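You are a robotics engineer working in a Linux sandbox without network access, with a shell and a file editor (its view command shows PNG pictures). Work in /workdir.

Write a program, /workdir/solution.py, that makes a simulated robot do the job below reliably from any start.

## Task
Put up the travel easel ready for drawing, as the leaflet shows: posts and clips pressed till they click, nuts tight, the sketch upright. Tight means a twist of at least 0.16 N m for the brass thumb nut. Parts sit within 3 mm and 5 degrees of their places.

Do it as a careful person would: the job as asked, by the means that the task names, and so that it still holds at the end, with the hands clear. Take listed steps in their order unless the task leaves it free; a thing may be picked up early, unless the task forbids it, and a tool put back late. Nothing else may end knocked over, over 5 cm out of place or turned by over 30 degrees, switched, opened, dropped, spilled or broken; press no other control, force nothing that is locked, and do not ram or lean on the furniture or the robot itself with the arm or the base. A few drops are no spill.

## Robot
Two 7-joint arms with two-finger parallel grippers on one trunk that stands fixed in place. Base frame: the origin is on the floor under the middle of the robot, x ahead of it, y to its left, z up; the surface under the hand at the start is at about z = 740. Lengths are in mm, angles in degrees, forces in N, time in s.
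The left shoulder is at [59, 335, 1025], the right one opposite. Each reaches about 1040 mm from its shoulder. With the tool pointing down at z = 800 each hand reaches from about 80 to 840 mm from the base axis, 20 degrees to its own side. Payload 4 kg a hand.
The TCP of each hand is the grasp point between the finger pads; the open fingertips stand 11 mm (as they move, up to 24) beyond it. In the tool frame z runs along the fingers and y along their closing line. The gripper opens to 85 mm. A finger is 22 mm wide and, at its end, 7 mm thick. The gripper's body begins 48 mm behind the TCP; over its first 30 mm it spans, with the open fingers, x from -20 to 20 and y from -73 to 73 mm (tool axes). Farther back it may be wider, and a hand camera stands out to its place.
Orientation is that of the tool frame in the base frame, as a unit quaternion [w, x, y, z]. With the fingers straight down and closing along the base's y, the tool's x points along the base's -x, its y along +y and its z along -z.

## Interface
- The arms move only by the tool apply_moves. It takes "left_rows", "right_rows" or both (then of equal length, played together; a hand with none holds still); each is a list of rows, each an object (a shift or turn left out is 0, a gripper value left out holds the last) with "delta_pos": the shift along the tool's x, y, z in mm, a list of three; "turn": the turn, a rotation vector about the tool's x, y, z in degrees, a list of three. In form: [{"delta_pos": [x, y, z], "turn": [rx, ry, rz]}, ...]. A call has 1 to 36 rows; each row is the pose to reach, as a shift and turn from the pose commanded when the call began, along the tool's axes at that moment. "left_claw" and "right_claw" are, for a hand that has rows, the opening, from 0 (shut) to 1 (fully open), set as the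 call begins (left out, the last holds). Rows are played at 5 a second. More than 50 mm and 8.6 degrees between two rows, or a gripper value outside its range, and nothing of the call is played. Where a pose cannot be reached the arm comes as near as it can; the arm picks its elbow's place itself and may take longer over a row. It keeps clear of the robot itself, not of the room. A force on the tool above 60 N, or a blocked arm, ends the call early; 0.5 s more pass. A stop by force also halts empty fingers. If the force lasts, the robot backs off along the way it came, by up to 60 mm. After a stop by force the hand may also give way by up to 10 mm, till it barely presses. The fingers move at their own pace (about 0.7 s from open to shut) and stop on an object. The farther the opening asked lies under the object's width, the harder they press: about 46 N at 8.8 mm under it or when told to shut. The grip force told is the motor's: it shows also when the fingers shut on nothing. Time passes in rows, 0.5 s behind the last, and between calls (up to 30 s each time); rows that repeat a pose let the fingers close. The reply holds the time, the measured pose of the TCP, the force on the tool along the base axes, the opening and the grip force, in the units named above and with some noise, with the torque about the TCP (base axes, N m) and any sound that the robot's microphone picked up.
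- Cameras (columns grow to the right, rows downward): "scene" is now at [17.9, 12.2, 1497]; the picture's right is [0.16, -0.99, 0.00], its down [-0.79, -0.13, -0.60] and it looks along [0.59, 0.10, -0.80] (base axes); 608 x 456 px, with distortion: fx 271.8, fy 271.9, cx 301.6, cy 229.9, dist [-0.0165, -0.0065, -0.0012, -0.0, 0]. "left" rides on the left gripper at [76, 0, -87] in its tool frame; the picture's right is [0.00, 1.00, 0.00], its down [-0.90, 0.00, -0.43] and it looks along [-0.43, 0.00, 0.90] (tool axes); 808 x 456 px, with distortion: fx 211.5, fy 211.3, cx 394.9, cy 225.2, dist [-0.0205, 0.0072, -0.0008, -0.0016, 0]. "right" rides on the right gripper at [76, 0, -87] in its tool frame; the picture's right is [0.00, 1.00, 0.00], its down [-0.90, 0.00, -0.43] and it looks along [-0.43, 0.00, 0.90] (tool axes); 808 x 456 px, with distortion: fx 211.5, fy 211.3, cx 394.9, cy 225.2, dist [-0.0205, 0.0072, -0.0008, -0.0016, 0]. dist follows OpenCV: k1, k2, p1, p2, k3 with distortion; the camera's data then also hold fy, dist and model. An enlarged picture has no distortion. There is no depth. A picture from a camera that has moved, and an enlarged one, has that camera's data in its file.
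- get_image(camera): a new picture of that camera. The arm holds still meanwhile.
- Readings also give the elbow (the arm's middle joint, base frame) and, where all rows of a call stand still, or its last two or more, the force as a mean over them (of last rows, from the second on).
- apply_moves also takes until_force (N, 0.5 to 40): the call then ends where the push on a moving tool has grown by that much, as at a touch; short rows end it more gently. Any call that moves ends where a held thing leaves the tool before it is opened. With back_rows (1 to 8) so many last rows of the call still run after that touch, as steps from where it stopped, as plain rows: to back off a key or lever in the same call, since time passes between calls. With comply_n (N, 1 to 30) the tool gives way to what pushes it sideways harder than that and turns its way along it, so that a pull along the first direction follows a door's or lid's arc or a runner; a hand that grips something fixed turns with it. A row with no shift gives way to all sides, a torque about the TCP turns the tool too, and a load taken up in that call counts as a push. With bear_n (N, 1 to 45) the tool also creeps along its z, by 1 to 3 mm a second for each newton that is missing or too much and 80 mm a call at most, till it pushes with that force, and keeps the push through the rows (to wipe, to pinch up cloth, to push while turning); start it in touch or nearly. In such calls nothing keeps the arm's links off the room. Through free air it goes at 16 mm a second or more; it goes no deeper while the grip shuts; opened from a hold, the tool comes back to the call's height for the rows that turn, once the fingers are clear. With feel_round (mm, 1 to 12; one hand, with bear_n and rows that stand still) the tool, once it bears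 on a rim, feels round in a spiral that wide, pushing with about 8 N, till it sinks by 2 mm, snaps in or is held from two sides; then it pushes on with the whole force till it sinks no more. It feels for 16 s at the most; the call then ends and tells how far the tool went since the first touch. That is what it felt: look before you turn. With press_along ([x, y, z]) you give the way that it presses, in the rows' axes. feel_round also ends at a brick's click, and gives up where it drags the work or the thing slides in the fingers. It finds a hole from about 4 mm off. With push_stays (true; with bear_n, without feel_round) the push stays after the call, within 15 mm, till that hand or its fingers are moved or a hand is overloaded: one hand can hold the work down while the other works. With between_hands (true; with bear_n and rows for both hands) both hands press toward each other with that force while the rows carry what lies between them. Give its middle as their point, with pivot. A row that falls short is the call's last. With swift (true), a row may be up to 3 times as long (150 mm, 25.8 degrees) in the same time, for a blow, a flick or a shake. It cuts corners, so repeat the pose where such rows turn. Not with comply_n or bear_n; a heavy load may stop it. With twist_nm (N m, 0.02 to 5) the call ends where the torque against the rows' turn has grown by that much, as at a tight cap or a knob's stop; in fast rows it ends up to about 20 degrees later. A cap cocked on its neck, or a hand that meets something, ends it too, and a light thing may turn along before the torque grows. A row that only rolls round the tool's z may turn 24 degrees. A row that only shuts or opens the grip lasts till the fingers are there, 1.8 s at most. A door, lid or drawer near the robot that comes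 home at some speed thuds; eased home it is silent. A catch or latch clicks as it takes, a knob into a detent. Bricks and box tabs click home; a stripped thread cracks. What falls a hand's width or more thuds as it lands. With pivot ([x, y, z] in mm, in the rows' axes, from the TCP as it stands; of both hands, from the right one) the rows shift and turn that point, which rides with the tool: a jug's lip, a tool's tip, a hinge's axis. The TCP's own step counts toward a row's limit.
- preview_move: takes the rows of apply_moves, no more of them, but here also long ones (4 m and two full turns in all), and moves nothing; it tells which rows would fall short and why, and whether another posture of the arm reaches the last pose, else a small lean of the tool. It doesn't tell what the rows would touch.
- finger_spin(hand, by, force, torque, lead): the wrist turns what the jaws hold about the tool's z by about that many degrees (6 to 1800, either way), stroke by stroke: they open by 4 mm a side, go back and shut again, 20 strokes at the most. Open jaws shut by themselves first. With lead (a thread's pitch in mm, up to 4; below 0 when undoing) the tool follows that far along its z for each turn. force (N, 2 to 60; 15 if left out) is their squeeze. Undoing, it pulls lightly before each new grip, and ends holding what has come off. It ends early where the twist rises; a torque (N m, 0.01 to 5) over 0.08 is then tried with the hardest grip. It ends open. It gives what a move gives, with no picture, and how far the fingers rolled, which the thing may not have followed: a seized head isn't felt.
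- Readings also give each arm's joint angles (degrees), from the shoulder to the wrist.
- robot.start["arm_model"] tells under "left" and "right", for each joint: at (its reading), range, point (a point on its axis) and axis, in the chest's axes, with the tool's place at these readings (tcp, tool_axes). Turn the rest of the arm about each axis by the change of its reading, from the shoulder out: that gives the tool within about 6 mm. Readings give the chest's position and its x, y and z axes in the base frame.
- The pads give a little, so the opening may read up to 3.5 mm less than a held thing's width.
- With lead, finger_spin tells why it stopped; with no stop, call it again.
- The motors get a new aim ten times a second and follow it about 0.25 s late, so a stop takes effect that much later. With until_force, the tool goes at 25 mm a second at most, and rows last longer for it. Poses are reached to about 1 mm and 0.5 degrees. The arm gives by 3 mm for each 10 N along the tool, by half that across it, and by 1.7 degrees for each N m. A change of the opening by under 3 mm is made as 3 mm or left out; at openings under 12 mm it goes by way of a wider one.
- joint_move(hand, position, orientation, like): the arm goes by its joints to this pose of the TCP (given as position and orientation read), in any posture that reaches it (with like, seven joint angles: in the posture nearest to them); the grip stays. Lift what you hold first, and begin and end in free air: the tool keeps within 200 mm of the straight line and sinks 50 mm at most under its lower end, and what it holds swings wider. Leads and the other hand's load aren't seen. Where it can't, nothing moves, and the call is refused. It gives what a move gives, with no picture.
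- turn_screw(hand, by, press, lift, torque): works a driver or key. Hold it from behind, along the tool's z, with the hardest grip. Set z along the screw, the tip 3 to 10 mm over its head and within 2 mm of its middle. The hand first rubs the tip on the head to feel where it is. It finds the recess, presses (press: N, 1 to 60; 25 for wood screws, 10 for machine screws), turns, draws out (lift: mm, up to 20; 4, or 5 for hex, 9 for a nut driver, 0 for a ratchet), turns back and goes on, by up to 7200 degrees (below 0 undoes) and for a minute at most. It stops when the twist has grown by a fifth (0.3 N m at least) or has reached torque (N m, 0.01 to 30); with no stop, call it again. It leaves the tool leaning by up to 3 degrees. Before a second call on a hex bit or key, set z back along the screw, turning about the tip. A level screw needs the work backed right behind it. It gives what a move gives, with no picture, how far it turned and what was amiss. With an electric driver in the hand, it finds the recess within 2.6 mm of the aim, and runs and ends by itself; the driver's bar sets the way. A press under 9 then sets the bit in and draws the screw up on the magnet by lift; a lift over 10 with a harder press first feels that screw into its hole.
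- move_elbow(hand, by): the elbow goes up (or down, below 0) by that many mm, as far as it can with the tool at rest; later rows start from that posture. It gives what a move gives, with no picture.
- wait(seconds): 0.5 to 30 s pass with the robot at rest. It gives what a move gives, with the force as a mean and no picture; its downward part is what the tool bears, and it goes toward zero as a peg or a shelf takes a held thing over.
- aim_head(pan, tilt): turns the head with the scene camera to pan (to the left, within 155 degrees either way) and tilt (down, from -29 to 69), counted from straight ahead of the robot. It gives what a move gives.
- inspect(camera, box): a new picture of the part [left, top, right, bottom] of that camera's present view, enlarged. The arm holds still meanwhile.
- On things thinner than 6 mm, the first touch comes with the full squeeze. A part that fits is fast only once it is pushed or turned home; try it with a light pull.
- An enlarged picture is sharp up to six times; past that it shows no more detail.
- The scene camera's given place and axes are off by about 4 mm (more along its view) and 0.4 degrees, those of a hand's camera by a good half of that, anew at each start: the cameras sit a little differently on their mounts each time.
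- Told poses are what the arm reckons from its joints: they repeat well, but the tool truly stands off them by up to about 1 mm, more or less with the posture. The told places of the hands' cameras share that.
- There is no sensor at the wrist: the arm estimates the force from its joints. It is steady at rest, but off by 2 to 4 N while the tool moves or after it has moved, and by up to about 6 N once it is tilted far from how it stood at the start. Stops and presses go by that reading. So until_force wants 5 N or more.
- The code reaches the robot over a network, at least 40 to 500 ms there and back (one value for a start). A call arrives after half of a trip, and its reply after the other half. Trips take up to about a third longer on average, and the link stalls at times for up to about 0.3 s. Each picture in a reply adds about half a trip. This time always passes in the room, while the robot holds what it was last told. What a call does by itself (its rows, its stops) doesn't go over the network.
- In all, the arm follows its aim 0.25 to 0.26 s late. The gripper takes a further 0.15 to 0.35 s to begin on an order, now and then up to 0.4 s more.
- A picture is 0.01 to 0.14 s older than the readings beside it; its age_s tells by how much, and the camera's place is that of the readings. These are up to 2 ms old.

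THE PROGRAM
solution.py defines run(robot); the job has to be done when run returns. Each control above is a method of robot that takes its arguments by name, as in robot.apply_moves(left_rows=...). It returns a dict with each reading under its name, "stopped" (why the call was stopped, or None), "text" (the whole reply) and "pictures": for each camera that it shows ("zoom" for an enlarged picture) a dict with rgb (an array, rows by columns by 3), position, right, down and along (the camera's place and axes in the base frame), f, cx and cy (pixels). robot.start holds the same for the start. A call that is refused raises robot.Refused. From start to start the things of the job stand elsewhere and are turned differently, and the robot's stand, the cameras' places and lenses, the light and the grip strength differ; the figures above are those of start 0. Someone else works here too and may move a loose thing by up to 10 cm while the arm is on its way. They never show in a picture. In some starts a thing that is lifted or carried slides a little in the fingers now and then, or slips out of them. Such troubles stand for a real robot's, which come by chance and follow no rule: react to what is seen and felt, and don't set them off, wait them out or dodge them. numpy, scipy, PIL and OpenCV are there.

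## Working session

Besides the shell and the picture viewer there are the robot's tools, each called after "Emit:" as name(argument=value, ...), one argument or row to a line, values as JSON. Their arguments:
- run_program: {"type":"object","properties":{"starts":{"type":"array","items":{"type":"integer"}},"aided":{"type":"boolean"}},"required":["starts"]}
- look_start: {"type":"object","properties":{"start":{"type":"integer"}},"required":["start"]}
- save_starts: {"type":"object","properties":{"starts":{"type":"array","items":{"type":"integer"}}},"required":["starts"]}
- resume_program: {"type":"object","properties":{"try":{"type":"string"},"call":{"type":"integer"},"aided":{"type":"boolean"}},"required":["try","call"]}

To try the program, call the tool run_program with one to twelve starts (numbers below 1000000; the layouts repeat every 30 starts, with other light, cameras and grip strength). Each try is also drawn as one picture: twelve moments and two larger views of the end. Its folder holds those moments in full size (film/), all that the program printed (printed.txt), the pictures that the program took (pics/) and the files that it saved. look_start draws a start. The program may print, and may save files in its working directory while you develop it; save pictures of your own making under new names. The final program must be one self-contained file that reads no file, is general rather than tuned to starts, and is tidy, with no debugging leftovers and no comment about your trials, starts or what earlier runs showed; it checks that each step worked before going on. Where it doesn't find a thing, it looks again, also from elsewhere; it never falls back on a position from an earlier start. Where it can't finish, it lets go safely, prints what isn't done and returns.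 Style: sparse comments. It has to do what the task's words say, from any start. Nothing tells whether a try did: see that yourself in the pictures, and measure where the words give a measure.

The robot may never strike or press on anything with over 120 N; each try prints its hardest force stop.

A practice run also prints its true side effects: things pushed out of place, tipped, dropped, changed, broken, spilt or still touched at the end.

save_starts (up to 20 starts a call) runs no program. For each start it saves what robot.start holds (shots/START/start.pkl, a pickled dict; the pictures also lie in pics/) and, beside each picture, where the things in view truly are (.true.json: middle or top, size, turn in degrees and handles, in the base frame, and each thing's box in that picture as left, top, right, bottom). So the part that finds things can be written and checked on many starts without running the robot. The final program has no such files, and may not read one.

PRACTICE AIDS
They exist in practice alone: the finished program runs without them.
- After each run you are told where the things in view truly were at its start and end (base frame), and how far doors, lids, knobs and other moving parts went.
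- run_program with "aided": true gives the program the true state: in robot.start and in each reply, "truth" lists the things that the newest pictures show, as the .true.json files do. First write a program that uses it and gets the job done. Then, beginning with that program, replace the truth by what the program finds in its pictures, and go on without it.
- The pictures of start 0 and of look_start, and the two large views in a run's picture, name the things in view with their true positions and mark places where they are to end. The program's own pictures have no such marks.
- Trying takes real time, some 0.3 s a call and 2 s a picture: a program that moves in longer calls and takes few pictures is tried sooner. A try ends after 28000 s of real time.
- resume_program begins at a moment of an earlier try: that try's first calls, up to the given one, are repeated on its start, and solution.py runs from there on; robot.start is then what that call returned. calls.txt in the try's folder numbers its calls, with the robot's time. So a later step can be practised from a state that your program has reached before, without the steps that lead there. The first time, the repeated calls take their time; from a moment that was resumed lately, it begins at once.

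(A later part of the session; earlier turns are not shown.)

```bash
cd /workdir/dev; cat e_robot.py f_table.py
```

```text
# ---------------------------------------------------------------- the arms

UPPER_ARM, FOREARM, WRIST = 420.8, 314.3, 309.5
DOWN = turn(Y, 180)
HOVER = 70.0


class Rig:
    """The robot's calls and its latest readings. Catches are clicks heard and nuts come tight."""

    def __init__(self, robot):
        self.robot, self.last = robot, robot.start
        self.lenses = robot.start['pictures']
        self.greys = {name: table_grey(picture) for name, picture in self.lenses.items()}
        self.catches = 0

    def call(self, method, **arguments):
        try:
            reply = getattr(self.robot, method)(**arguments)
        except self.robot.Refused as refusal:
            raise Trouble(f'{method} was refused: {refusal}')
        if 'left_position' in reply:
            self.last = reply
        self.catches += bool(re.search(r'heard.*(snap|click)|rose to the torque', reply['text']))
        return reply

    def enlarge(self, camera, middle, zoom):
        size = np.array(self.lenses[camera]['rgb'].shape[1::-1])
        half = size / 2 / np.clip(zoom, 1.01, 6)
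        middle = np.clip(middle, half, size - half)
        corners = np.r_[middle - half, middle + half].round().astype(int)
        return self.call('inspect', camera=camera, box=corners.tolist())['pictures']['zoom']


class Hand:
    def __init__(self, rig, name):
        self.rig, self.name = rig, name
        self.side = 1 if name == 'left' else -1
        self.shoulder = np.add(rig.last['chest position'], (59, 335.3 * self.side, 0))
        self.home = pose((400, 570 * self.side, 1030), Z * (180 + 9 * self.side)) @ DOWN
        self.mount = MOUNT
        self.thing = self.held = None
        self.idle_force = np.zeros(3)

    def reading(self, name):
        return self.rig.last[f'{self.name}_{name}']

    @property
    def pose(self):
        w, x, y, z = self.reading('orientation')
        return pose(self.reading('position'), Rotation.from_quat([x, y, z, w]).as_rotvec(degrees=True))

    @property
    def width(self):
        return self.reading('width')

    def posture(self, T):
        """Stretch of the arm, lean of the upper arm, bend of the wrist and roll of the last joint."""
        z = T[..., :3, 2]
        line = T[..., :3, 3] - WRIST * z - self.shoulder
        stretch, way = np.linalg.norm(line, axis=-1, keepdims=True), unit(line)
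        along = (UPPER_ARM ** 2 - FOREARM ** 2 + stretch ** 2) / (2 * stretch)
        elbow = way * along + unit(Z - way * way[..., 2:]) * np.sqrt(np.maximum(UPPER_ARM ** 2 - along ** 2, 0))
        axis = np.cross(line - elbow, z)
        roll = np.degrees(np.arctan2((axis * T[..., :3, 0]).sum(-1), -(axis * T[..., :3, 1]).sum(-1)))
        return stretch[..., 0], angle(way, Z) - angle(way, elbow), angle(line - elbow, z), -roll * self.side

    def strain(self, T):
        """A cost that grows toward the limits of the arm and of the room, and is infinite beyond them."""
        stretch, lean, bend, roll = self.posture(T)
        wrist = T[..., :3, 3] - WRIST * T[..., :3, 2]
        aside = np.abs(wrist[..., 1])
        trunk = np.hypot(np.maximum(wrist[..., 0], 0), np.maximum(aside - 330, 0))
        other = np.hypot(wrist[..., 0] - 120, wrist[..., 1] + self.shoulder[1])
        shares = np.array([ramp(stretch, 680, 727), ramp(stretch, 380, 290), ramp(lean, 18, 3), ramp(bend, 95, 112),
                           0.7 * ramp(bend, 25, 5), ramp(np.abs(roll), 120, 165),
                           ramp(trunk, 260, 125), ramp(aside, 610, 690), 0.9 * ramp(other, 200, 90)])
        return np.where(shares.max(0) < 1, 2 * (shares ** 2).sum(0), np.inf)

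    def within_reach(self, T, lean=3):
        """The pose, shifted level till the arm is neither stretched nor its upper half near upright."""
        line = T[:3, 3] - WRIST * T[:3, 2] - self.shoulder
        out, elbow = np.hypot(*line[:2]), carry(turn(Y, lean), Z * UPPER_ARM)
        near, far, beyond = np.sqrt(np.maximum(np.square([290, 727, FOREARM]) - (line[2] - [0, 0, elbow[2]]) ** 2, 0))
        return moved(T, np.r_[line[:2], 0] * (np.clip(out, max(near, elbow[0] + beyond), far) / out - 1))

    def drifted(self, limit):
        """Whether the arm has left its usual posture, with the elbow up, by more than this angle."""
        joints = self.reading('joint angles')
        return joints[1] < 3 or abs(joints[2]) > limit or abs(joints[4]) > 120

    def rows(self, poses):
        rows, back, last = [], inv(self.pose), np.zeros(3)
        for T in poses:
            short = rotvec(back @ T)
            last = min(short, short - 360 * unit(short), key=lambda way: np.linalg.norm(way - last))
            rows.append({'delta_pos': (back @ T)[:3, 3].tolist(), 'turn': last.tolist()})
        return rows

    def reaches(self, poses):
        rows = self.rows(poses[::-(len(poses) // 36 + 1)][::-1])
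        return 'short' not in self.rig.call('preview_move', **{f'{self.name}_rows': rows})['text']

    def move(self, poses, width=None, **how):
        """One call through the poses."""
        if width is not None:
            how[f'{self.name}_claw'] = float(np.clip(width / 85, 0, 1))
        reply = self.rig.call('apply_moves', **{f'{self.name}_rows': self.rows(poses)}, **how)
        if self.thing and 'left the tool' in reply['text']:
            lost, self.thing = self.thing, None
            lost.fallen = True
            lost.last = laid(lost.shape, self.pose @ self.held) if lost.lying else lost.last
            raise Trouble(f'the {lost.kind} slipped out')
        return reply

    def follow(self, poses, width=None):
        """Goes through the poses in free air."""
        for start in range(0, len(poses), 20):
            part = poses[start:start + 20]
            stopped = self.move(part + part[-1:], width)['stopped']
            if not stopped and 2.5 < apart(self.pose, part[-1])[0] < 30:
                stopped = self.move(blend(self.pose, part[-1], 10) + part[-1:])['stopped']
            self.idle_force = np.array(self.reading('wrist_force'))
            distance, twist = apart(self.pose, part[-1])
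            if stopped or distance > 8 or twist > 4:
                raise Trouble(f'the {self.name} hand stopped short: {stopped}')

    def line(self, T, width=None, step=30):
        self.follow(blend(self.pose, T, step), width)

    def feel(self, T, force, slow=0):
        """Goes straight to T, slowly at both ends, or till it meets this force; gives what is left."""
        start = self.pose
        length = np.linalg.norm(T[:3, 3] - start[:3, 3])
        marks = [0]
        while marks[-1] < length:
            gentle = marks[-1] < slow or marks[-1] > length - 10
            marks.append(min(marks[-1] + (1.5 if gentle else max(4, length / 18)), length))
        poses = []
        for mark in marks[1:] + marks[-1:]:
            poses.append(start @ pose(rotvec=rotvec(inv(start) @ T) * min(mark / 8, mark / length + 0.5, 1)))
            poses[-1][:3, 3] += (T[:3, 3] - start[:3, 3]) * mark / length
        self.move(poses, until_force=force)
        return (T[:3, 3] - self.pose[:3, 3]) @ unit(T[:3, 3] - start[:3, 3])

    def press(self, way, force, **how):
        """Pushes along a direction with this force, and keeps the push; gives how far it went."""
        start = self.pose
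        self.move([start] * 6, bear_n=float(np.clip(force - self.idle_force @ way, 1, 45)),
                  press_along=(way @ start[:3, :3]).tolist(), **how)
        return (self.pose - start)[:3, 3] @ way

    def withdraw(self):
        self.line(self.within_reach(self.pose @ shift(z=-HOVER)), step=15)

    def untangle(self, T):
        """Goes to a pose by the joints, into the usual posture."""
        x, y, z, w = Rotation.from_matrix(T[:3, :3]).as_quat()
        self.rig.call('joint_move', hand=self.name, position=T[:3, 3].tolist(), orientation=[w, x, y, z],
                      like=[-35, 20, 0, 88, 0, 72, 26])

    def jaws(self, width):
        return self.move([self.pose], width)

    def look(self, points):
        """An enlarged picture of the points."""
        place, lens = self.pose @ self.mount, self.rig.lenses[self.name]
        size = np.array(lens['rgb'].shape[1::-1])
        seen = carry(inv(place), points)
        uv = np.clip(lens['f'] * seen[:, :2] / np.maximum(seen[:, 2:], 1) + (lens['cx'], lens['cy']), 0, size)
        picture = self.rig.enlarge(self.name, (uv.min(0) + uv.max(0)) / 2, (size / (np.ptp(uv, axis=0) + 16)).min())
        view = View(picture, place, self.rig.greys[self.name])
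        view.blockers = [(gripper(round(self.width), False), self.pose, 1.5)]
        return view

    def calibrate(self):
        """Finds how the camera sits on the hand from the open fingers in its picture."""
        pads = open_pads()
        view = self.look(carry(self.pose, np.vstack([pads.corners, pads.corners + 15 * Z])))
        view.place, view.blockers, T = MOUNT, [], np.eye(4)
        for reach in (7, 1.5):
            fit = Fit(pads, T, [view], give=(4, 4, 4, 0.25, 0.25, 0.25), axes=MOUNT, reach=reach)
            T = fit.pose
        self.mount = inv(T) @ MOUNT
        return fit.support > 0.7


# ---------------------------------------------------------------- what is on the table

KIT = ('base', 'leaflet', 'rack', 'holder', 'cradle', 'ledge', 'rail', 'arm', 'arm', 'bottle', 'eraser',
       'nut', 'nut', 'short post', 'short post', 'clip', 'clip')
FITTINGS = ('leaflet', 'rack', 'holder', 'cradle')
GENTLE, ROUND, SHEETS = ('eraser', 'bottle'), ('nut', 'bottle'), ('board', 'pad')
PLAIN = {'clip': 0.8}
AREA = ((170, 900), (-660, 740))
LEVEL = (5, 5, 0.05, 0.05, 0.05, 5)
NEARLY_LEVEL = (5, 5, 0.6, 0.25, 0.25, 5)
ROUGH = (6, 6, 4, 0.5, 0.5, 6)


class Thing:
    def __init__(self, kind, carrier=None, slot=None):
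        self.kind, self.shape = kind, SHAPES[kind]
        self.carrier, self.slot = carrier, slot
        self.pose = self.last = None
        self.lying, self.fallen = carrier is None, False

    @property
    def middle(self):
        return carry(self.pose, self.shape.middle)

    def corners(self, margin=0):
        return carry(self.pose, self.shape.corners + margin * unit(self.shape.corners - self.shape.middle))

    def cloud(self):
        return carry(self.pose, self.shape.skin(int(np.clip(self.shape.radius / 30, 3, 8)))[:, :3])


def laid(shape, T):
    """The pose nearest to T in which the shape rests on the table."""
    rest = max(shape.rests, key=lambda rest: rest[2, :3] @ T[2, :3])
    middle = shift(*carry(T, shape.middle))
    T = middle @ pose(rotvec=swing(T[:3, :3] @ rest[2, :3], Z)) @ inv(middle) @ T
    return moved(T, -Z * headroom(shape, T))


def usual_rest(kind):
    """How a thing of this kind is laid out."""
    T = {'short post': turn(Y, 90), 'clip': UPRIGHT}.get(kind)
    return np.eye(4) if T is None else moved(T, -Z * carry(T, SHAPES[kind].corners)[:, 2].min())


def wide_fit(shape, T, view, others, give, spans=None, axes=None, reach=3.0):
    """The fit from T, or a clearly better one from farther round it."""
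    if axes is None:
        axes = frame(carry(T, shape.middle), T[:3, np.abs(T[2, :3]).argmin()], Z)
    best, around = Fit(shape, T, [view], others, give, axes, reach), T
    for turning in (1, 0) if spans else ():
        if best.support < 0.9:
            for start in sweep(view, shape, around, [(s, at, 0.6) for s, at in others],
                               np.multiply(spans, np.repeat([1, turning], 3)), around @ inv(T) @ axes, 2 + turning):
                fit = Fit(shape, start, [view], others, give, start @ inv(T) @ axes, 2)
                best = fit if fit.score > best.score + 0.03 else best
        around = best.pose
    return best


def best_fit(kind, shape, T, view, others, give=LEVEL, spans=None, reach=3.0, lying=False):
    """The best of the fits from T and from the poses that look much like it."""
    middle = shift(*shape.middle)
    starts = [T @ middle @ alike @ inv(middle) for alike in ALIKE.get(kind, [np.eye(4)])]
    fits = [wide_fit(shape, laid(shape, T) if lying else T, view, others, give, spans, reach=reach) for T in starts]
    return max(fits, key=lambda fit: fit.score + 0.01 * (fit is fits[0]))


class Table:
    """The easel, the parts that are still loose and the things that they stand in."""

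    def __init__(self):
        self.things = []
        for kind in KIT:
            thing = Thing(kind)
            self.things += [thing] + [Thing(rider, thing, slot) for rider, slot in RIDERS.get(kind, ())]
        self.easel = self.things[0]
        self.members = [(self.easel.shape, np.eye(4))]
        self.seen_spots, self.blanks = [], []

    def known(self, *but):
        return [thing for thing in self.things if thing.pose is not None and thing not in but]

    def others(self, *but):
        return [(thing.shape, thing.pose) for thing in self.known(*but)]

    def attach(self, thing, place):
        self.things.remove(thing)
        self.members.append((thing.shape, place))
        self.easel.shape = Shape.union(self.members)

    def riders(self, thing):
        return [rider for rider in self.things if rider.carrier is thing]

    def forget(self, thing):
        thing = thing.carrier or thing
        for member in [thing] + self.riders(thing):
            if member.pose is not None:
                member.last, member.pose = member.pose, None

    def possible(self, thing, T, blanks):
        """Whether a thing can lie at T: clear of the others, and not where it was looked for in vain."""
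        middle = carry(T, [thing.shape.middle])
        return (all(kind != thing.kind or np.linalg.norm(spot - middle) > 20 for kind, spot in blanks)
                and all(gap(thing.shape, T, other.cloud()) > -3 and gap(other.shape, other.pose, middle) > 0
                        for other in self.known(thing)))

    def search(self, thing, shape, view, area, rests):
        """The best fit of a thing's shape among what the others leave unexplained, if there is one."""
        others, part = self.others(thing), thing.kind in GRIPS
        least, most, blanks = (0.4, 0.75, self.blanks) if area is AREA else (0.7, 1, ())
        tints, headings = unexplained(view, others), (-130, -50) if thing.kind == 'leaflet' else (0, 360)
        found = [item for rest in rests for item in Search(view, tints, shape, rest).best(area, headings)
                 if not part or self.possible(thing, item[1], blanks)]
        best, merit = None, 0.88
        for score, T in sorted(found, key=lambda item: -item[0])[:10]:
            if score > max(0.3, merit - most):
                fit = best_fit(thing.kind, shape, T, view, others, LEVEL if part else ROUGH, None,
                               3 + shape.radius / 40, part)
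                if fit.support > least and fit.score > 0.28 and score + fit.score > merit:
                    best, merit = fit, score + fit.score
        return best

    def find(self, thing, view, area=AREA, any_way=False):
        """Looks for a thing, with what rides in it, where it last was and then all over the area."""
        riders, shape, part, best = self.riders(thing), thing.shape, thing.kind in GRIPS, None
        if riders:
            shape = Shape.union([(shape, np.eye(4))] + [(rider.shape, rider.slot) for rider in riders])
        least, blanks = (0.4, self.blanks) if area is AREA else (0.7, ())
        if thing.last is not None and not any_way and self.possible(thing, thing.last, blanks):
            fit = wide_fit(shape, thing.last, view, self.others(), LEVEL if part else ROUGH, (8, 8, 0, 0, 0, 5))
            best = fit if fit.good and fit.support > least else None
        if best is None:
            best = self.search(thing, shape, view, area, shape.rests if any_way else [usual_rest(thing.kind)])
            thing.lying |= best is not None
        if best:
            T = best.pose
            thing.pose = T if part else frame(np.r_[T[:2, 3], TABLE], np.cross(Z, T[:3, 0]), Z)
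            self.seen_spots.append(thing.middle[:2])
            for rider in riders:
                rider.pose = thing.pose @ rider.slot
            for rider in riders:
                rider.pose = best_fit(rider.kind, rider.shape, rider.pose, view, self.others(rider), reach=2).pose

    def shows(self, view, thing):
        points = carry(thing.pose, thing.shape.edges[::10, :3])
        return view.seen(points, [(shape, T, 1) for shape, T in self.others(thing)]).mean() > 0.6

    def measure(self, thing, view):
        """Fits a thing in a close view; forgets it and gives false if it is not there."""
        level = thing.lying or thing is self.easel
        fit = best_fit(thing.kind, thing.shape, thing.pose, view, self.others(thing, thing.carrier),
                       NEARLY_LEVEL if level else (5, 5, 0.5, 1.5, 1.5, 5),
                       (21, 21, 0, 0, 0, 2 if thing is self.easel else 10), 3, level)
        if thing.lying and thing.kind in GRIPS and (thing.fallen or fit.support < 0.8):
            rival = self.search(thing, thing.shape, view, np.add.outer(thing.middle[:2], (-50, 50)), thing.shape.rests)
            fit = rival if rival and rival.score > fit.score + 0.02 else fit
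        if not fit.good:
            self.blanks.append((thing.kind, thing.middle))
            self.forget(thing)
        elif thing.kind in ROUND and angle(fit.pose[:3, 2], Z) < 5:
            thing.pose = frame(laid(thing.shape, fit.pose)[:3, 3] if level else fit.pose[:3, 3], thing.pose[:3, 1], Z)
        else:
            thing.pose = laid(thing.shape, fit.pose) if level else fit.pose
        return fit.good

    def review(self, view):
        """Forgets the things that the view shows to be gone."""
        for thing in self.known():
            if thing.pose is not None and thing.kind not in FITTINGS and self.shows(view, thing):
                fit = Fit(thing.shape, thing.pose, [view], self.others(thing), LEVEL, reach=3)
                if fit.score < 0.28 or fit.support < 0.4:
                    self.forget(thing)

    def find_lost(self, view, area=AREA):
        for any_way in (False, True):
            for thing in self.things:
                if thing.pose is None and thing.carrier is None and (thing.kind in GRIPS or not any_way):
                    self.find(thing, view, area, any_way)

    def lacks(self, kind=None):
        """The things that have not been found: all of them, or those needed to fit a part of this kind."""
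        lost = [thing for thing in self.things if thing.pose is None]
        at_hand = any(thing.kind == kind for thing in self.known())
        return [thing for thing in lost if kind is None or thing is self.easel or thing.kind == kind and not at_hand]

    def free_spots(self, radius, spacing, count):
        """Spots with room round them between the things, spread over the table's middle."""
        cloud = cKDTree(np.vstack([thing.cloud() for thing in self.known()])[::5, :2])
        hull = ConvexHull(self.seen_spots).equations
        spots = box(range(260, 720, 15), range(-380, 400, 15), (TABLE,))
        spots = spots[(spots[:, :2] @ hull[:, :2].T + hull[:, 2]).max(1) < 0]
        room = cloud.query(spots[:, :2])[0]
        merit = np.minimum(room, radius + 50) - 0.1 * np.hypot(spots[:, 0] - 450, spots[:, 1])
        chosen = []
        for k in np.argsort(-merit):
            if room[k] > 25 and len(chosen) < count and all(np.linalg.norm(spots[k] - spot) > spacing for spot in chosen):
                chosen.append(spots[k])
        return chosen


def gap(shape, T, cloud):
    """The least distance, up to 40 mm, from a shape at T to a cloud of points."""
    points = carry(inv(T), cloud)
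    points = points[((points > shape.corners.min(0) - 40) & (points < shape.corners.max(0) + 40)).all(1)]
    return min(shape.depth(points).min(), 40) if len(points) else 40


def headroom(shape, T):
    """How far the shape's lowest corner stands over the table."""
    return (T[..., 2, :3] @ shape.corners.T).min(-1) + T[..., 2, 3] - TABLE
```

```bash
cd /workdir/dev; cat g_plan.py h_job.py
```

```text
# ---------------------------------------------------------------- choosing grips and ways

SPARE, GAP, SEATED = 10.0, 14.0, 2.8


class Seat:
    """A place for a part on the easel.

    The part goes in by depth, against the direction out, and is let go at the pose release.
    Where the hand has more to do after that, it must also reach its grip on the pose sequel.
    """

    def __init__(self, name, kind, place, depth, out=None, release=None, sequel=None):
        self.name, self.kind, self.place, self.depth, self.sequel = name, kind, place, depth, sequel
        self.out = place[:3, 2] if out is None else out
        self.release = place if release is None else release

    def turned(self, T):
        return Seat(self.name, self.kind, self.place @ T, self.depth, self.out, self.release @ T, self.sequel)


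POSTS = [Seat(f'the {side} {kind}', kind, shift(x, y, DECK), 16)
         for kind, y in (('tall post', POST_Y), ('short post', -POST_Y))
         for side, x in (('left', -POST_X), ('right', POST_X))]


def steady(kind, rest):
    """Whether a part may be left lying so between two grips."""
    up = rest[2, :3]
    if 'post' in kind:
        return abs(up[2]) < 0.5
    if kind == 'clip':
        return abs(up[0]) < 0.5 and up[1] > -0.5
    return up[2] > 0.99 and kind not in SHEETS or kind == 'nut' and up[0] > 0.94


class Surroundings:
    """The room that a hand has while it handles a thing."""

    def __init__(self, table, thing=None):
        sure = [other for other in table.known(thing) if other is table.easel or thing and other is thing.carrier]
        self.sure, self.rough = (np.vstack([np.zeros((1, 3))] + [other.cloud() for other in group])
                                 for group in (sure, table.known(thing, *sure)))
        self.all = np.vstack([self.sure, self.rough])

    def room(self, shape, T):
        return min(gap(shape, T, self.all), headroom(shape, T))

    def grip_cost(self, T, width):
        """What it costs to close on something at T; infinite where the hand would hit something."""
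        shape = gripper(round(width + SPARE))
        T = T @ shift(z=fingertip(width) - fingertip(width + SPARE))
        if headroom(shape, T) < 1.2 or gap(shape, T, self.sure) < 0.8:
            return np.inf
        near = min(gap(shape, T, self.rough), self.room(gripper(85), T @ shift(z=-HOVER)))
        return np.inf if near < 1.5 else 5 * ramp(near, 10, 1.5) ** 2


def pose_cost(hand, T, lift):
    """What the arm's reach and the camera's view cost at tool poses, hovering and lifted too."""
    lifted = T.copy()
    lifted[..., :3, 3] += lift
    strain = np.maximum.reduce([hand.strain(T), hand.strain(T @ shift(z=-HOVER)), hand.strain(lifted)])
    tilt, slant = angle(T[..., :3, 2], -Z), angle(T[..., :3, :3] @ MOUNT[:3, 2], -Z)
    return np.where(tilt > 66, np.inf, strain + (tilt / 55) ** 2 + 2.5 * ramp(slant, 45, 80) ** 2)


class Plan:
    """The cheapest chain of grips that takes a thing to a goal, set down on the way if need be.

    Stops are (pose, lift, toll, seat); the goals have no toll. Room is checked only for the
    grips that a chain uses, and the search is repeated till a whole chain has passed.
    """

    def __init__(self, hands, table, thing, stops, failed):
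        self.hands, self.thing, self.grips = hands, thing, GRIPS[thing.kind]
        self.around = Surroundings(table, thing)
        self.stops = [(thing.pose, Z * 35, np.inf, None)] + stops
        poses, lifts, self.tolls = (np.array(column) for column in list(zip(*self.stops))[:3])
        self.tools = poses[:, None] @ self.grips.poses
        free = headroom(gripper(round(self.grips.widths.max())), self.tools) > 1.2
        self.costs = np.full((len(poses), len(hands), len(self.grips.poses)), np.inf)
        for k, hand in enumerate(hands):
            lift = np.broadcast_to(lifts[:, None], (*free.shape, 3))[free]
            self.costs[:, k][free] = pose_cost(hand, self.tools[free], lift)
            for stop, (*_, seat) in enumerate(self.stops):
                if seat and seat.sequel is not None:
                    self.costs[stop, k] += hand.strain(table.easel.pose @ seat.sequel @ self.grips.poses)
            for other, grip in failed:
                self.costs[:, k] += 1.5 * (other is hand) * (np.abs(self.grips.poses - grip)[:, :3, :3].max((1, 2)) < 0.1)
        sights = inv(self.grips.poses @ MOUNT)[:, 1:3] @ np.c_[thing.shape.corners, np.ones(len(thing.shape.corners))].T
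        self.costs += self.grips.costs / 2 + 0.8 * (sights.sum(1).min(1) < 0)
        self.costs[np.ix_([seat is not None for *_, seat in self.stops], range(len(hands)), self.grips.makeshift)] = np.inf
        if thing.kind == 'nut':
            self.costs[np.ix_(self.tolls == 0, range(len(hands)), self.grips.leans > 0)] = np.inf
        self.checked = set()
        self.cost, self.legs = self.cheapest()
        while not all([self.passes(stop, grip) for *ends, _, grip in self.legs for stop in ends]):
            self.cost, self.legs = self.cheapest()

    def cheapest(self):
        costs = self.costs.reshape(len(self.stops), -1)
        to_go, rounds = np.where(self.tolls == 0, 0, np.inf), []
        for _ in range(3):
            setting = costs + (to_go + self.tolls)[:, None]
            taking = costs + setting.min(0)
            rounds.append((taking, setting))
            to_go = np.where(self.tolls == 0, 0, taking.min(1))
        stop, legs = 0, []
        while self.tolls[stop] > 0 and np.isfinite(to_go[0]):
            taking, setting = rounds.pop()
            option = taking[stop].argmin()
            legs.append((stop, setting[:, option].argmin(), *divmod(option, len(self.grips.poses))))
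            stop = legs[-1][1]
        return to_go[0], legs

    def passes(self, stop, grip):
        """Adds the cost of the room at a grip, once; true if that changed nothing."""
        if (stop, grip) in self.checked:
            return True
        if stop not in self.checked:
            self.checked.add(stop)
            T, _, toll, seat = self.stops[stop]
            if stop and seat is None and gap(self.thing.shape, T, self.around.all) < 20:
                self.costs[stop] = np.inf
                return False
        self.checked.add((stop, grip))
        width = self.grips.widths[grip]
        if gap(gripper(round(width + SPARE)), self.grips.poses[grip], self.thing.shape.skin(4)[:, :3]) < 2.5:
            self.costs[:, :, grip] = np.inf
            return False
        cost = self.around.grip_cost(self.tools[stop, grip], width)
        self.costs[stop, :, grip] += cost
        return cost == 0


def ways(hand, goal, around, width, floor):
    """Paths to a goal that keep the hand and its load clear and above a floor, the lowest first."""
    start, shapes = hand.pose, [(gripper(round(width)), np.eye(4))]
    if hand.thing:
        shapes.append((hand.thing.shape, hand.held))
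    for level in np.arange(min(start[2, 3], goal[2, 3]), 1200, 22):
        up, over = (hand.within_reach(moved(T, Z * max(level - T[2, 3], 0))) for T in (start, goal))
        options = []
        for laps in (0, 1, -1):
            across = [hand.within_reach(T, 14) for T in blend(up, over, 40, laps=laps)[:-1]] + [over]
            rolls = np.unwrap(hand.posture(np.array([start] + across))[3], period=360)
            rolls += 360 * round((hand.reading('joint angles')[6] - rolls[0]) / 360)
            options.append((abs(rolls[-1]), across))
        across = min(options, key=lambda option: option[0])[1]
        checks = [T for A, B in zip([up] + across, across) for T in blend(A, B, 22, 5)]
        if all(headroom(shape, T @ held) > floor and around.room(shape, T @ held) > 18
               for T in checks for shape, held in shapes):
            yield [T for A, B in zip([start, up] + across, [up] + across + [goal]) for T in blend(A, B, 42, 8.3)
                   if max(apart(A, B)) > 0.3] + [goal]


# ---------------------------------------------------------------- handling

class Worker:
    """Finds parts, takes them and sets them down."""

    def __init__(self, robot):
        self.rig = Rig(robot)
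        self.hands = [Hand(self.rig, name) for name in ('left', 'right')]
        self.table = Table()
        self.easel = self.table.easel
        self.head_error, self.sightings = np.eye(4), []
        self.part, self.failed, self.tried = None, [], None

    def glide(self, hand, goal, width=None):
        """Goes to a pose over everything on the table; false if the arm would not follow."""
        around = Surroundings(self.table, hand.thing)
        floor = 180 if self.easel.pose is None else 0
        for path in itertools.islice(ways(hand, goal, around, max(width or 0, hand.width), floor), 0, 5, 2):
            if hand.reaches(path):
                hand.follow(path, width)
                return True
        return False

    def send_home(self, hand):
        home = moved(hand.home, Z * 110) if hand.thing else hand.home
        if not self.glide(hand, home, None if hand.thing else 85):
            hand.line(hand.within_reach(moved(hand.pose, Z * max(home[2, 3] - hand.pose[2, 3], 1))))
            hand.untangle(home)
        elif hand.drifted(25):
            with contextlib.suppress(Trouble):
                hand.untangle(home)

    def travel(self, hand, goal, width=None):
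        if not self.glide(hand, goal, width):
            self.send_home(hand)
            if not self.glide(hand, goal, width):
                raise Trouble(f'the {hand.name} hand has no way there')

    def park(self, but=None):
        for hand in self.hands:
            if apart(hand.pose, hand.home)[0] > 15 and (hand is not but or hand.drifted(50)):
                self.send_home(hand)

    def overview(self):
        self.park()
        self.rig.call('aim_head', pan=4, tilt=53)
        picture = stitch([self.rig.enlarge('scene', (u, v), 3) for v in (150, 295) for u in (108, 304, 500)])
        return View(picture, camera_pose(picture) @ self.head_error, self.rig.greys['scene'])

    def choices(self, tools, width, spare):
        """The tool poses that leave room round the hand, as (cost, hand, pose), the easiest first."""
        around = Surroundings(self.table, self.part)
        options = [(cost, hand, T) for hand in self.hands for cost, T in zip(pose_cost(hand, tools, Z), tools)]
        for cost, hand, T in sorted(options, key=lambda option: option[0]):
            if np.isfinite(cost) and around.room(gripper(width), T) > spare:
                yield cost, hand, T

    def reach_for(self, tools, width, spare, hover=HOVER):
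        """Takes the hand that suits best to just before one of the tool poses."""
        for _, hand, T in self.choices(np.array(tools), width, spare):
            self.park(but=hand)
            self.travel(hand, T @ shift(z=-hover), 85)
            return hand, T
        raise Trouble('neither hand reaches there')

    def look_from_above(self, spot, distance=330):
        """A picture of what is round a spot, by the hand that can best look down on it."""
        tools = []
        for yaw, lean in itertools.product(yaws(12), (15, 30, 45)):
            T = yaw @ turn(Y, lean) @ DOWN
            eye = T @ MOUNT
            tools.append(moved(T, spot - eye[:3, 3] - distance * (eye[:3, 2] + 0.15 * eye[:3, 1])))
        hand, _ = self.reach_for(tools, 85, 25, 0)
        return hand.look(spot + distance * box((-0.45, 0.45), (-0.45, 0.45), (0,)))

    def correct_head(self, view, rough):
        """Finds how the head's camera sits from its sightings, and shifts what only it has seen."""
        rays, points = map(np.array, zip(*self.sightings))
        told = view.place @ inv(self.head_error)

        def misses(error):
            seen = carry(inv(told @ pose(error[:3], error[3:])), points)
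            return np.r_[np.cross(seen, rays).ravel() / 1.2, error / (4, 4, 6, 0.4, 0.4, 0.4)]

        error = least_squares(misses, np.zeros(6), loss='soft_l1').x
        self.head_error = pose(error[:3], error[3:])
        view.place = told @ self.head_error
        for thing in self.table.known():
            if thing in rough:
                ray, offset = view.place[:3, :3] @ rough[thing], view.place[:3, 3] - thing.middle
                thing.pose = moved(thing.pose, offset - ray * offset[2] / ray[2])

    def confirm(self, view, finds):
        """Looks from above at what the head has found; true if all of it is there."""
        rough, blanks = {thing: unit(carry(inv(view.place), thing.middle)) for thing in finds}, len(self.table.blanks)
        while things := [thing for thing in self.table.known() if thing in rough and thing.kind not in FITTINGS]:
            near = np.array([thing.middle for thing in things if np.linalg.norm(thing.middle - things[0].middle) < 240])
            spot = (near.min(0) + near.max(0) + 2 * things[0].middle) / 4
            try:
                close = self.look_from_above(spot)
            except Trouble:
                del rough[things[0]]
                continue
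            for thing in things:
                if thing.pose is not None and (thing is things[0] or self.table.shows(close, thing)):
                    ray = rough.pop(thing)
                    if self.table.measure(thing, close):
                        self.sightings.append((ray, thing.middle))
                        self.correct_head(view, rough)
                    else:
                        self.table.find(thing.carrier or thing, close, np.add.outer(spot[:2], (-170, 170)))
        return len(self.table.blanks) == blanks

    def survey(self):
        """Looks from the head for what has moved or is missing."""
        view = self.overview()
        self.table.review(view)
        for _ in range(3):
            known = self.table.known()
            self.table.find_lost(view)
            if self.confirm(view, self.table.known(*known)):
                break

    def find_lost(self, kind=None):
        """Finds what is missing, if need be by searching from above."""
        self.survey()
        spots = [carry(thing.last, thing.shape.middle)[:2] for thing in self.table.lacks() if thing.last is not None]
        for spot in spots + list(itertools.product((660, 360), (-420, -140, 140, 420))):
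            if self.table.lacks():
                with contextlib.suppress(Trouble):
                    view = self.look_from_above(np.r_[spot, TABLE])
                    self.table.find_lost(view, np.add.outer(spot, (-170, 170)))
        for thing in self.table.lacks(kind or 'base'):
            raise Trouble(f'the {thing.kind} is not to be seen')

    def take_stock(self):
        for hand in self.hands:
            if not (hand.calibrate() or hand.calibrate()):
                hand.mount = MOUNT
        self.find_lost()

    def stops(self, thing, seat, spacing):
        """Where a thing may be set down: its seat, a free socket, or the table."""
        E = self.easel.pose
        stops = [(E @ seat.release @ same, E[:3, :3] @ seat.out * (seat.depth + GAP), 0, seat.turned(same))
                 for same in SAME.get(seat.kind, [np.eye(4)])]
        if 'post' in seat.kind:
            for socket in self.free_sockets(thing):
                for yaw in yaws(4):
                    loose = Seat(None, seat.kind, socket.place @ yaw @ shift(z=3), socket.depth - 3)
                    stops.append((E @ loose.place, Z * (loose.depth + GAP), 2.5, loose))
        rests = [rest for rest in thing.shape.rests if steady(thing.kind, rest)]
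        spots = self.table.free_spots(thing.shape.radius, spacing, 50000 // spacing ** 2)
        for spot, yaw, rest in itertools.product(spots, yaws(12), rests):
            stops.append((shift(*spot) @ yaw @ rest, Z * GAP, 3.5, None))
        return stops

    def free_sockets(self, thing):
        taken = [place for _, place in self.table.members[1:]]
        taken += [inv(self.easel.pose) @ other.pose for other in self.table.known(thing, self.easel)]
        return [seat for seat in POSTS if all(apart(seat.place, place)[0] > 20 for place in taken)]

    def plan(self, things, seat):
        """The best plan for any of the things; the table is searched more closely for room if need be."""
        for spacing in (70, 35):
            plan = min((Plan(self.hands, self.table, thing, self.stops(thing, seat, spacing), self.failed)
                        for thing in things), key=lambda plan: plan.cost)
            if plan.legs:
                return plan
        self.table.forget(plan.thing)
        raise Trouble(f'the {seat.kind} cannot be gripped')

    def bring(self, seat, chosen=None):
        """Takes a part in a grip that suits its seat; gives the hand and the seat, turned to suit the grip."""
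        for _ in range(10):
            plan = self.plan([chosen] if chosen else [thing for thing in self.table.known() if thing.kind == seat.kind], seat)
            _, stop, hand, grip = plan.legs[0]
            hand, chosen = self.hands[hand], plan.thing
            self.tried = hand, plan.grips.poses[grip]
            if not self.take(hand, chosen, plan.grips.poses[grip], plan.grips.widths[grip]):
                continue
            T, _, toll, target = plan.stops[stop]
            if toll == 0:
                return hand, target
            if target:
                self.insert(hand, target)
            else:
                self.lay_down(hand, T)
            self.let_go(hand, lying=target is None)
        raise Trouble(f'the {seat.kind} does not keep still')

    def take(self, hand, thing, grip, width):
        """Looks at a thing once more and lifts it; false if it lies otherwise than was planned for."""
        planned = thing.pose
        self.park(but=hand)
        self.travel(hand, planned @ grip @ shift(z=-HOVER), 85)
        if not self.table.measure(thing, hand.look(thing.corners(16))):
            raise Trouble(f'the {thing.kind} is not where it was')
        T = thing.pose @ grip
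        around = Surroundings(self.table, thing)
        if max(apart(thing.pose, planned)) > 12 or np.isinf(around.grip_cost(T, width) + hand.strain(T)):
            return False
        hand.line(T @ shift(z=-32), width + SPARE, step=12)
        if hand.feel(T, 9) < 2.5:
            hand.jaws(width - 4 if thing.kind in GENTLE else 0)
        if abs(hand.width - width + 1) > 3.5:
            hand.jaws(max(hand.width, width) + SPARE)
            hand.withdraw()
            self.table.forget(thing)
            raise Trouble(f'the {thing.kind} did not come between the fingers')
        hand.thing, hand.held = thing, inv(hand.pose) @ thing.pose
        hand.held[1, 3] -= carry(hand.held, grip[:3, 3])[1]
        thing.last, thing.pose, thing.carrier, thing.fallen = thing.pose, None, None, False
        hand.line(hand.within_reach(moved(hand.pose, Z * 35)), step=9)
        return True

    def measure_load(self, hand, view):
        """Finds how the part sits in the hand; false if the view does not show it."""
        thing, tool = hand.thing, hand.pose
        fit = wide_fit(thing.shape, tool @ hand.held, view, self.table.others(),
                       (1.2, 0.4, 1.2, 0.4, 0.8, 0.4), (9, 0, 9, 0, 15, 0), tool)
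        if fit.support > 0.5:
            hand.held = inv(tool) @ fit.pose
        return fit.support > PLAIN.get(thing.kind, 0.5)

    def measure_easel(self, view, near, loads=()):
        easel = self.easel
        fit = wide_fit(easel.shape, laid(SHAPES['base'], easel.pose), view, self.table.others(easel) + list(loads),
                       (3, 3, 0.6, 0.2, 0.2, 0.5), (12, 12, 0, 0, 0, 2), shift(*near))
        if fit.support < 0.5:
            self.table.forget(easel)
            raise Trouble('the easel is not where it was')
        easel.pose = fit.pose

    def aim(self, hand, seat):
        """Measures the part in the hand and the easel beside it; gives the tool's pose that seats the part."""
        thing, home = hand.thing, self.easel.pose @ seat.release
        corners = np.vstack([carry(T, thing.shape.corners) for T in (home, hand.pose @ hand.held)])
        view = hand.look((corners[:, None] + box((-25, 25), (-25, 25), (0,))).reshape(-1, 3))
        if not self.measure_load(hand, view) and not self.failed:
            raise Trouble(f'the {thing.kind} is not in the hand as it was taken')
        self.measure_easel(view, home[:3, 3], [(thing.shape, hand.pose @ hand.held)])
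        return self.easel.pose @ seat.release @ inv(hand.held)

    def offer(self, hand, seat):
        """Holds the part just off its seat; gives the tool's pose that seats it, and the way out."""
        tool, out = self.easel.pose @ seat.release @ inv(hand.held), self.easel.pose[:3, :3] @ seat.out
        for _ in range(3):
            above = moved(tool, out * (seat.depth + GAP))
            if max(apart(hand.pose, above)) > 25:
                self.travel(hand, above)
            else:
                hand.line(above)
            tool = self.aim(hand, seat)
            if max(apart(moved(tool, out * (seat.depth + GAP)), hand.pose)) < 4:
                break
        return tool, out

    def insert(self, hand, seat):
        """Guides the part into its seat till it stops; gives how far it still stands off."""
        past = 2 if seat.name else 0
        for _ in range(3):
            tool, out = self.offer(hand, seat)
            hand.line(moved(tool, out * (seat.depth + 4)))
            left = hand.feel(moved(tool, -out * past), 8, slow=10) - past
            if left > SEATED and seat.kind not in SHEETS:
                left -= hand.press(-out, 9, feel_round=4)
                hand.press(-out, 1.5)
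            if left < SEATED or seat.kind in SHEETS and left < 8:
                return left
            hand.line(moved(hand.pose, out * (seat.depth + 5 - left)), step=6)
        raise Trouble(f'the {seat.kind} does not go in')

    def lay_down(self, hand, T, height=GAP):
        thing = hand.thing
        self.travel(hand, moved(T, Z * height) @ inv(hand.held))
        self.measure_load(hand, hand.look(carry(hand.pose @ hand.held, thing.shape.corners * 1.6)))
        hand.line(moved(T, Z * (height - 6)) @ inv(hand.held))
        hand.feel(moved(T, -Z * 1.5) @ inv(hand.held), 6)

    def let_go(self, hand, lying=False):
        thing, T = hand.thing, hand.pose @ hand.held
        hand.jaws(hand.width + SPARE)
        thing.pose, thing.lying = laid(thing.shape, T) if lying else T, lying
        hand.thing = None
        hand.withdraw()

    def empty_hands(self):
        """Puts back what a hand still holds."""
        for hand in self.hands:
            if hand.thing and hand.width < 3:
                hand.thing = None
            if hand.thing:
                self.lay_down(hand, hand.thing.last, 35)
                self.let_go(hand, hand.thing.lying)
                self.part = None
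```

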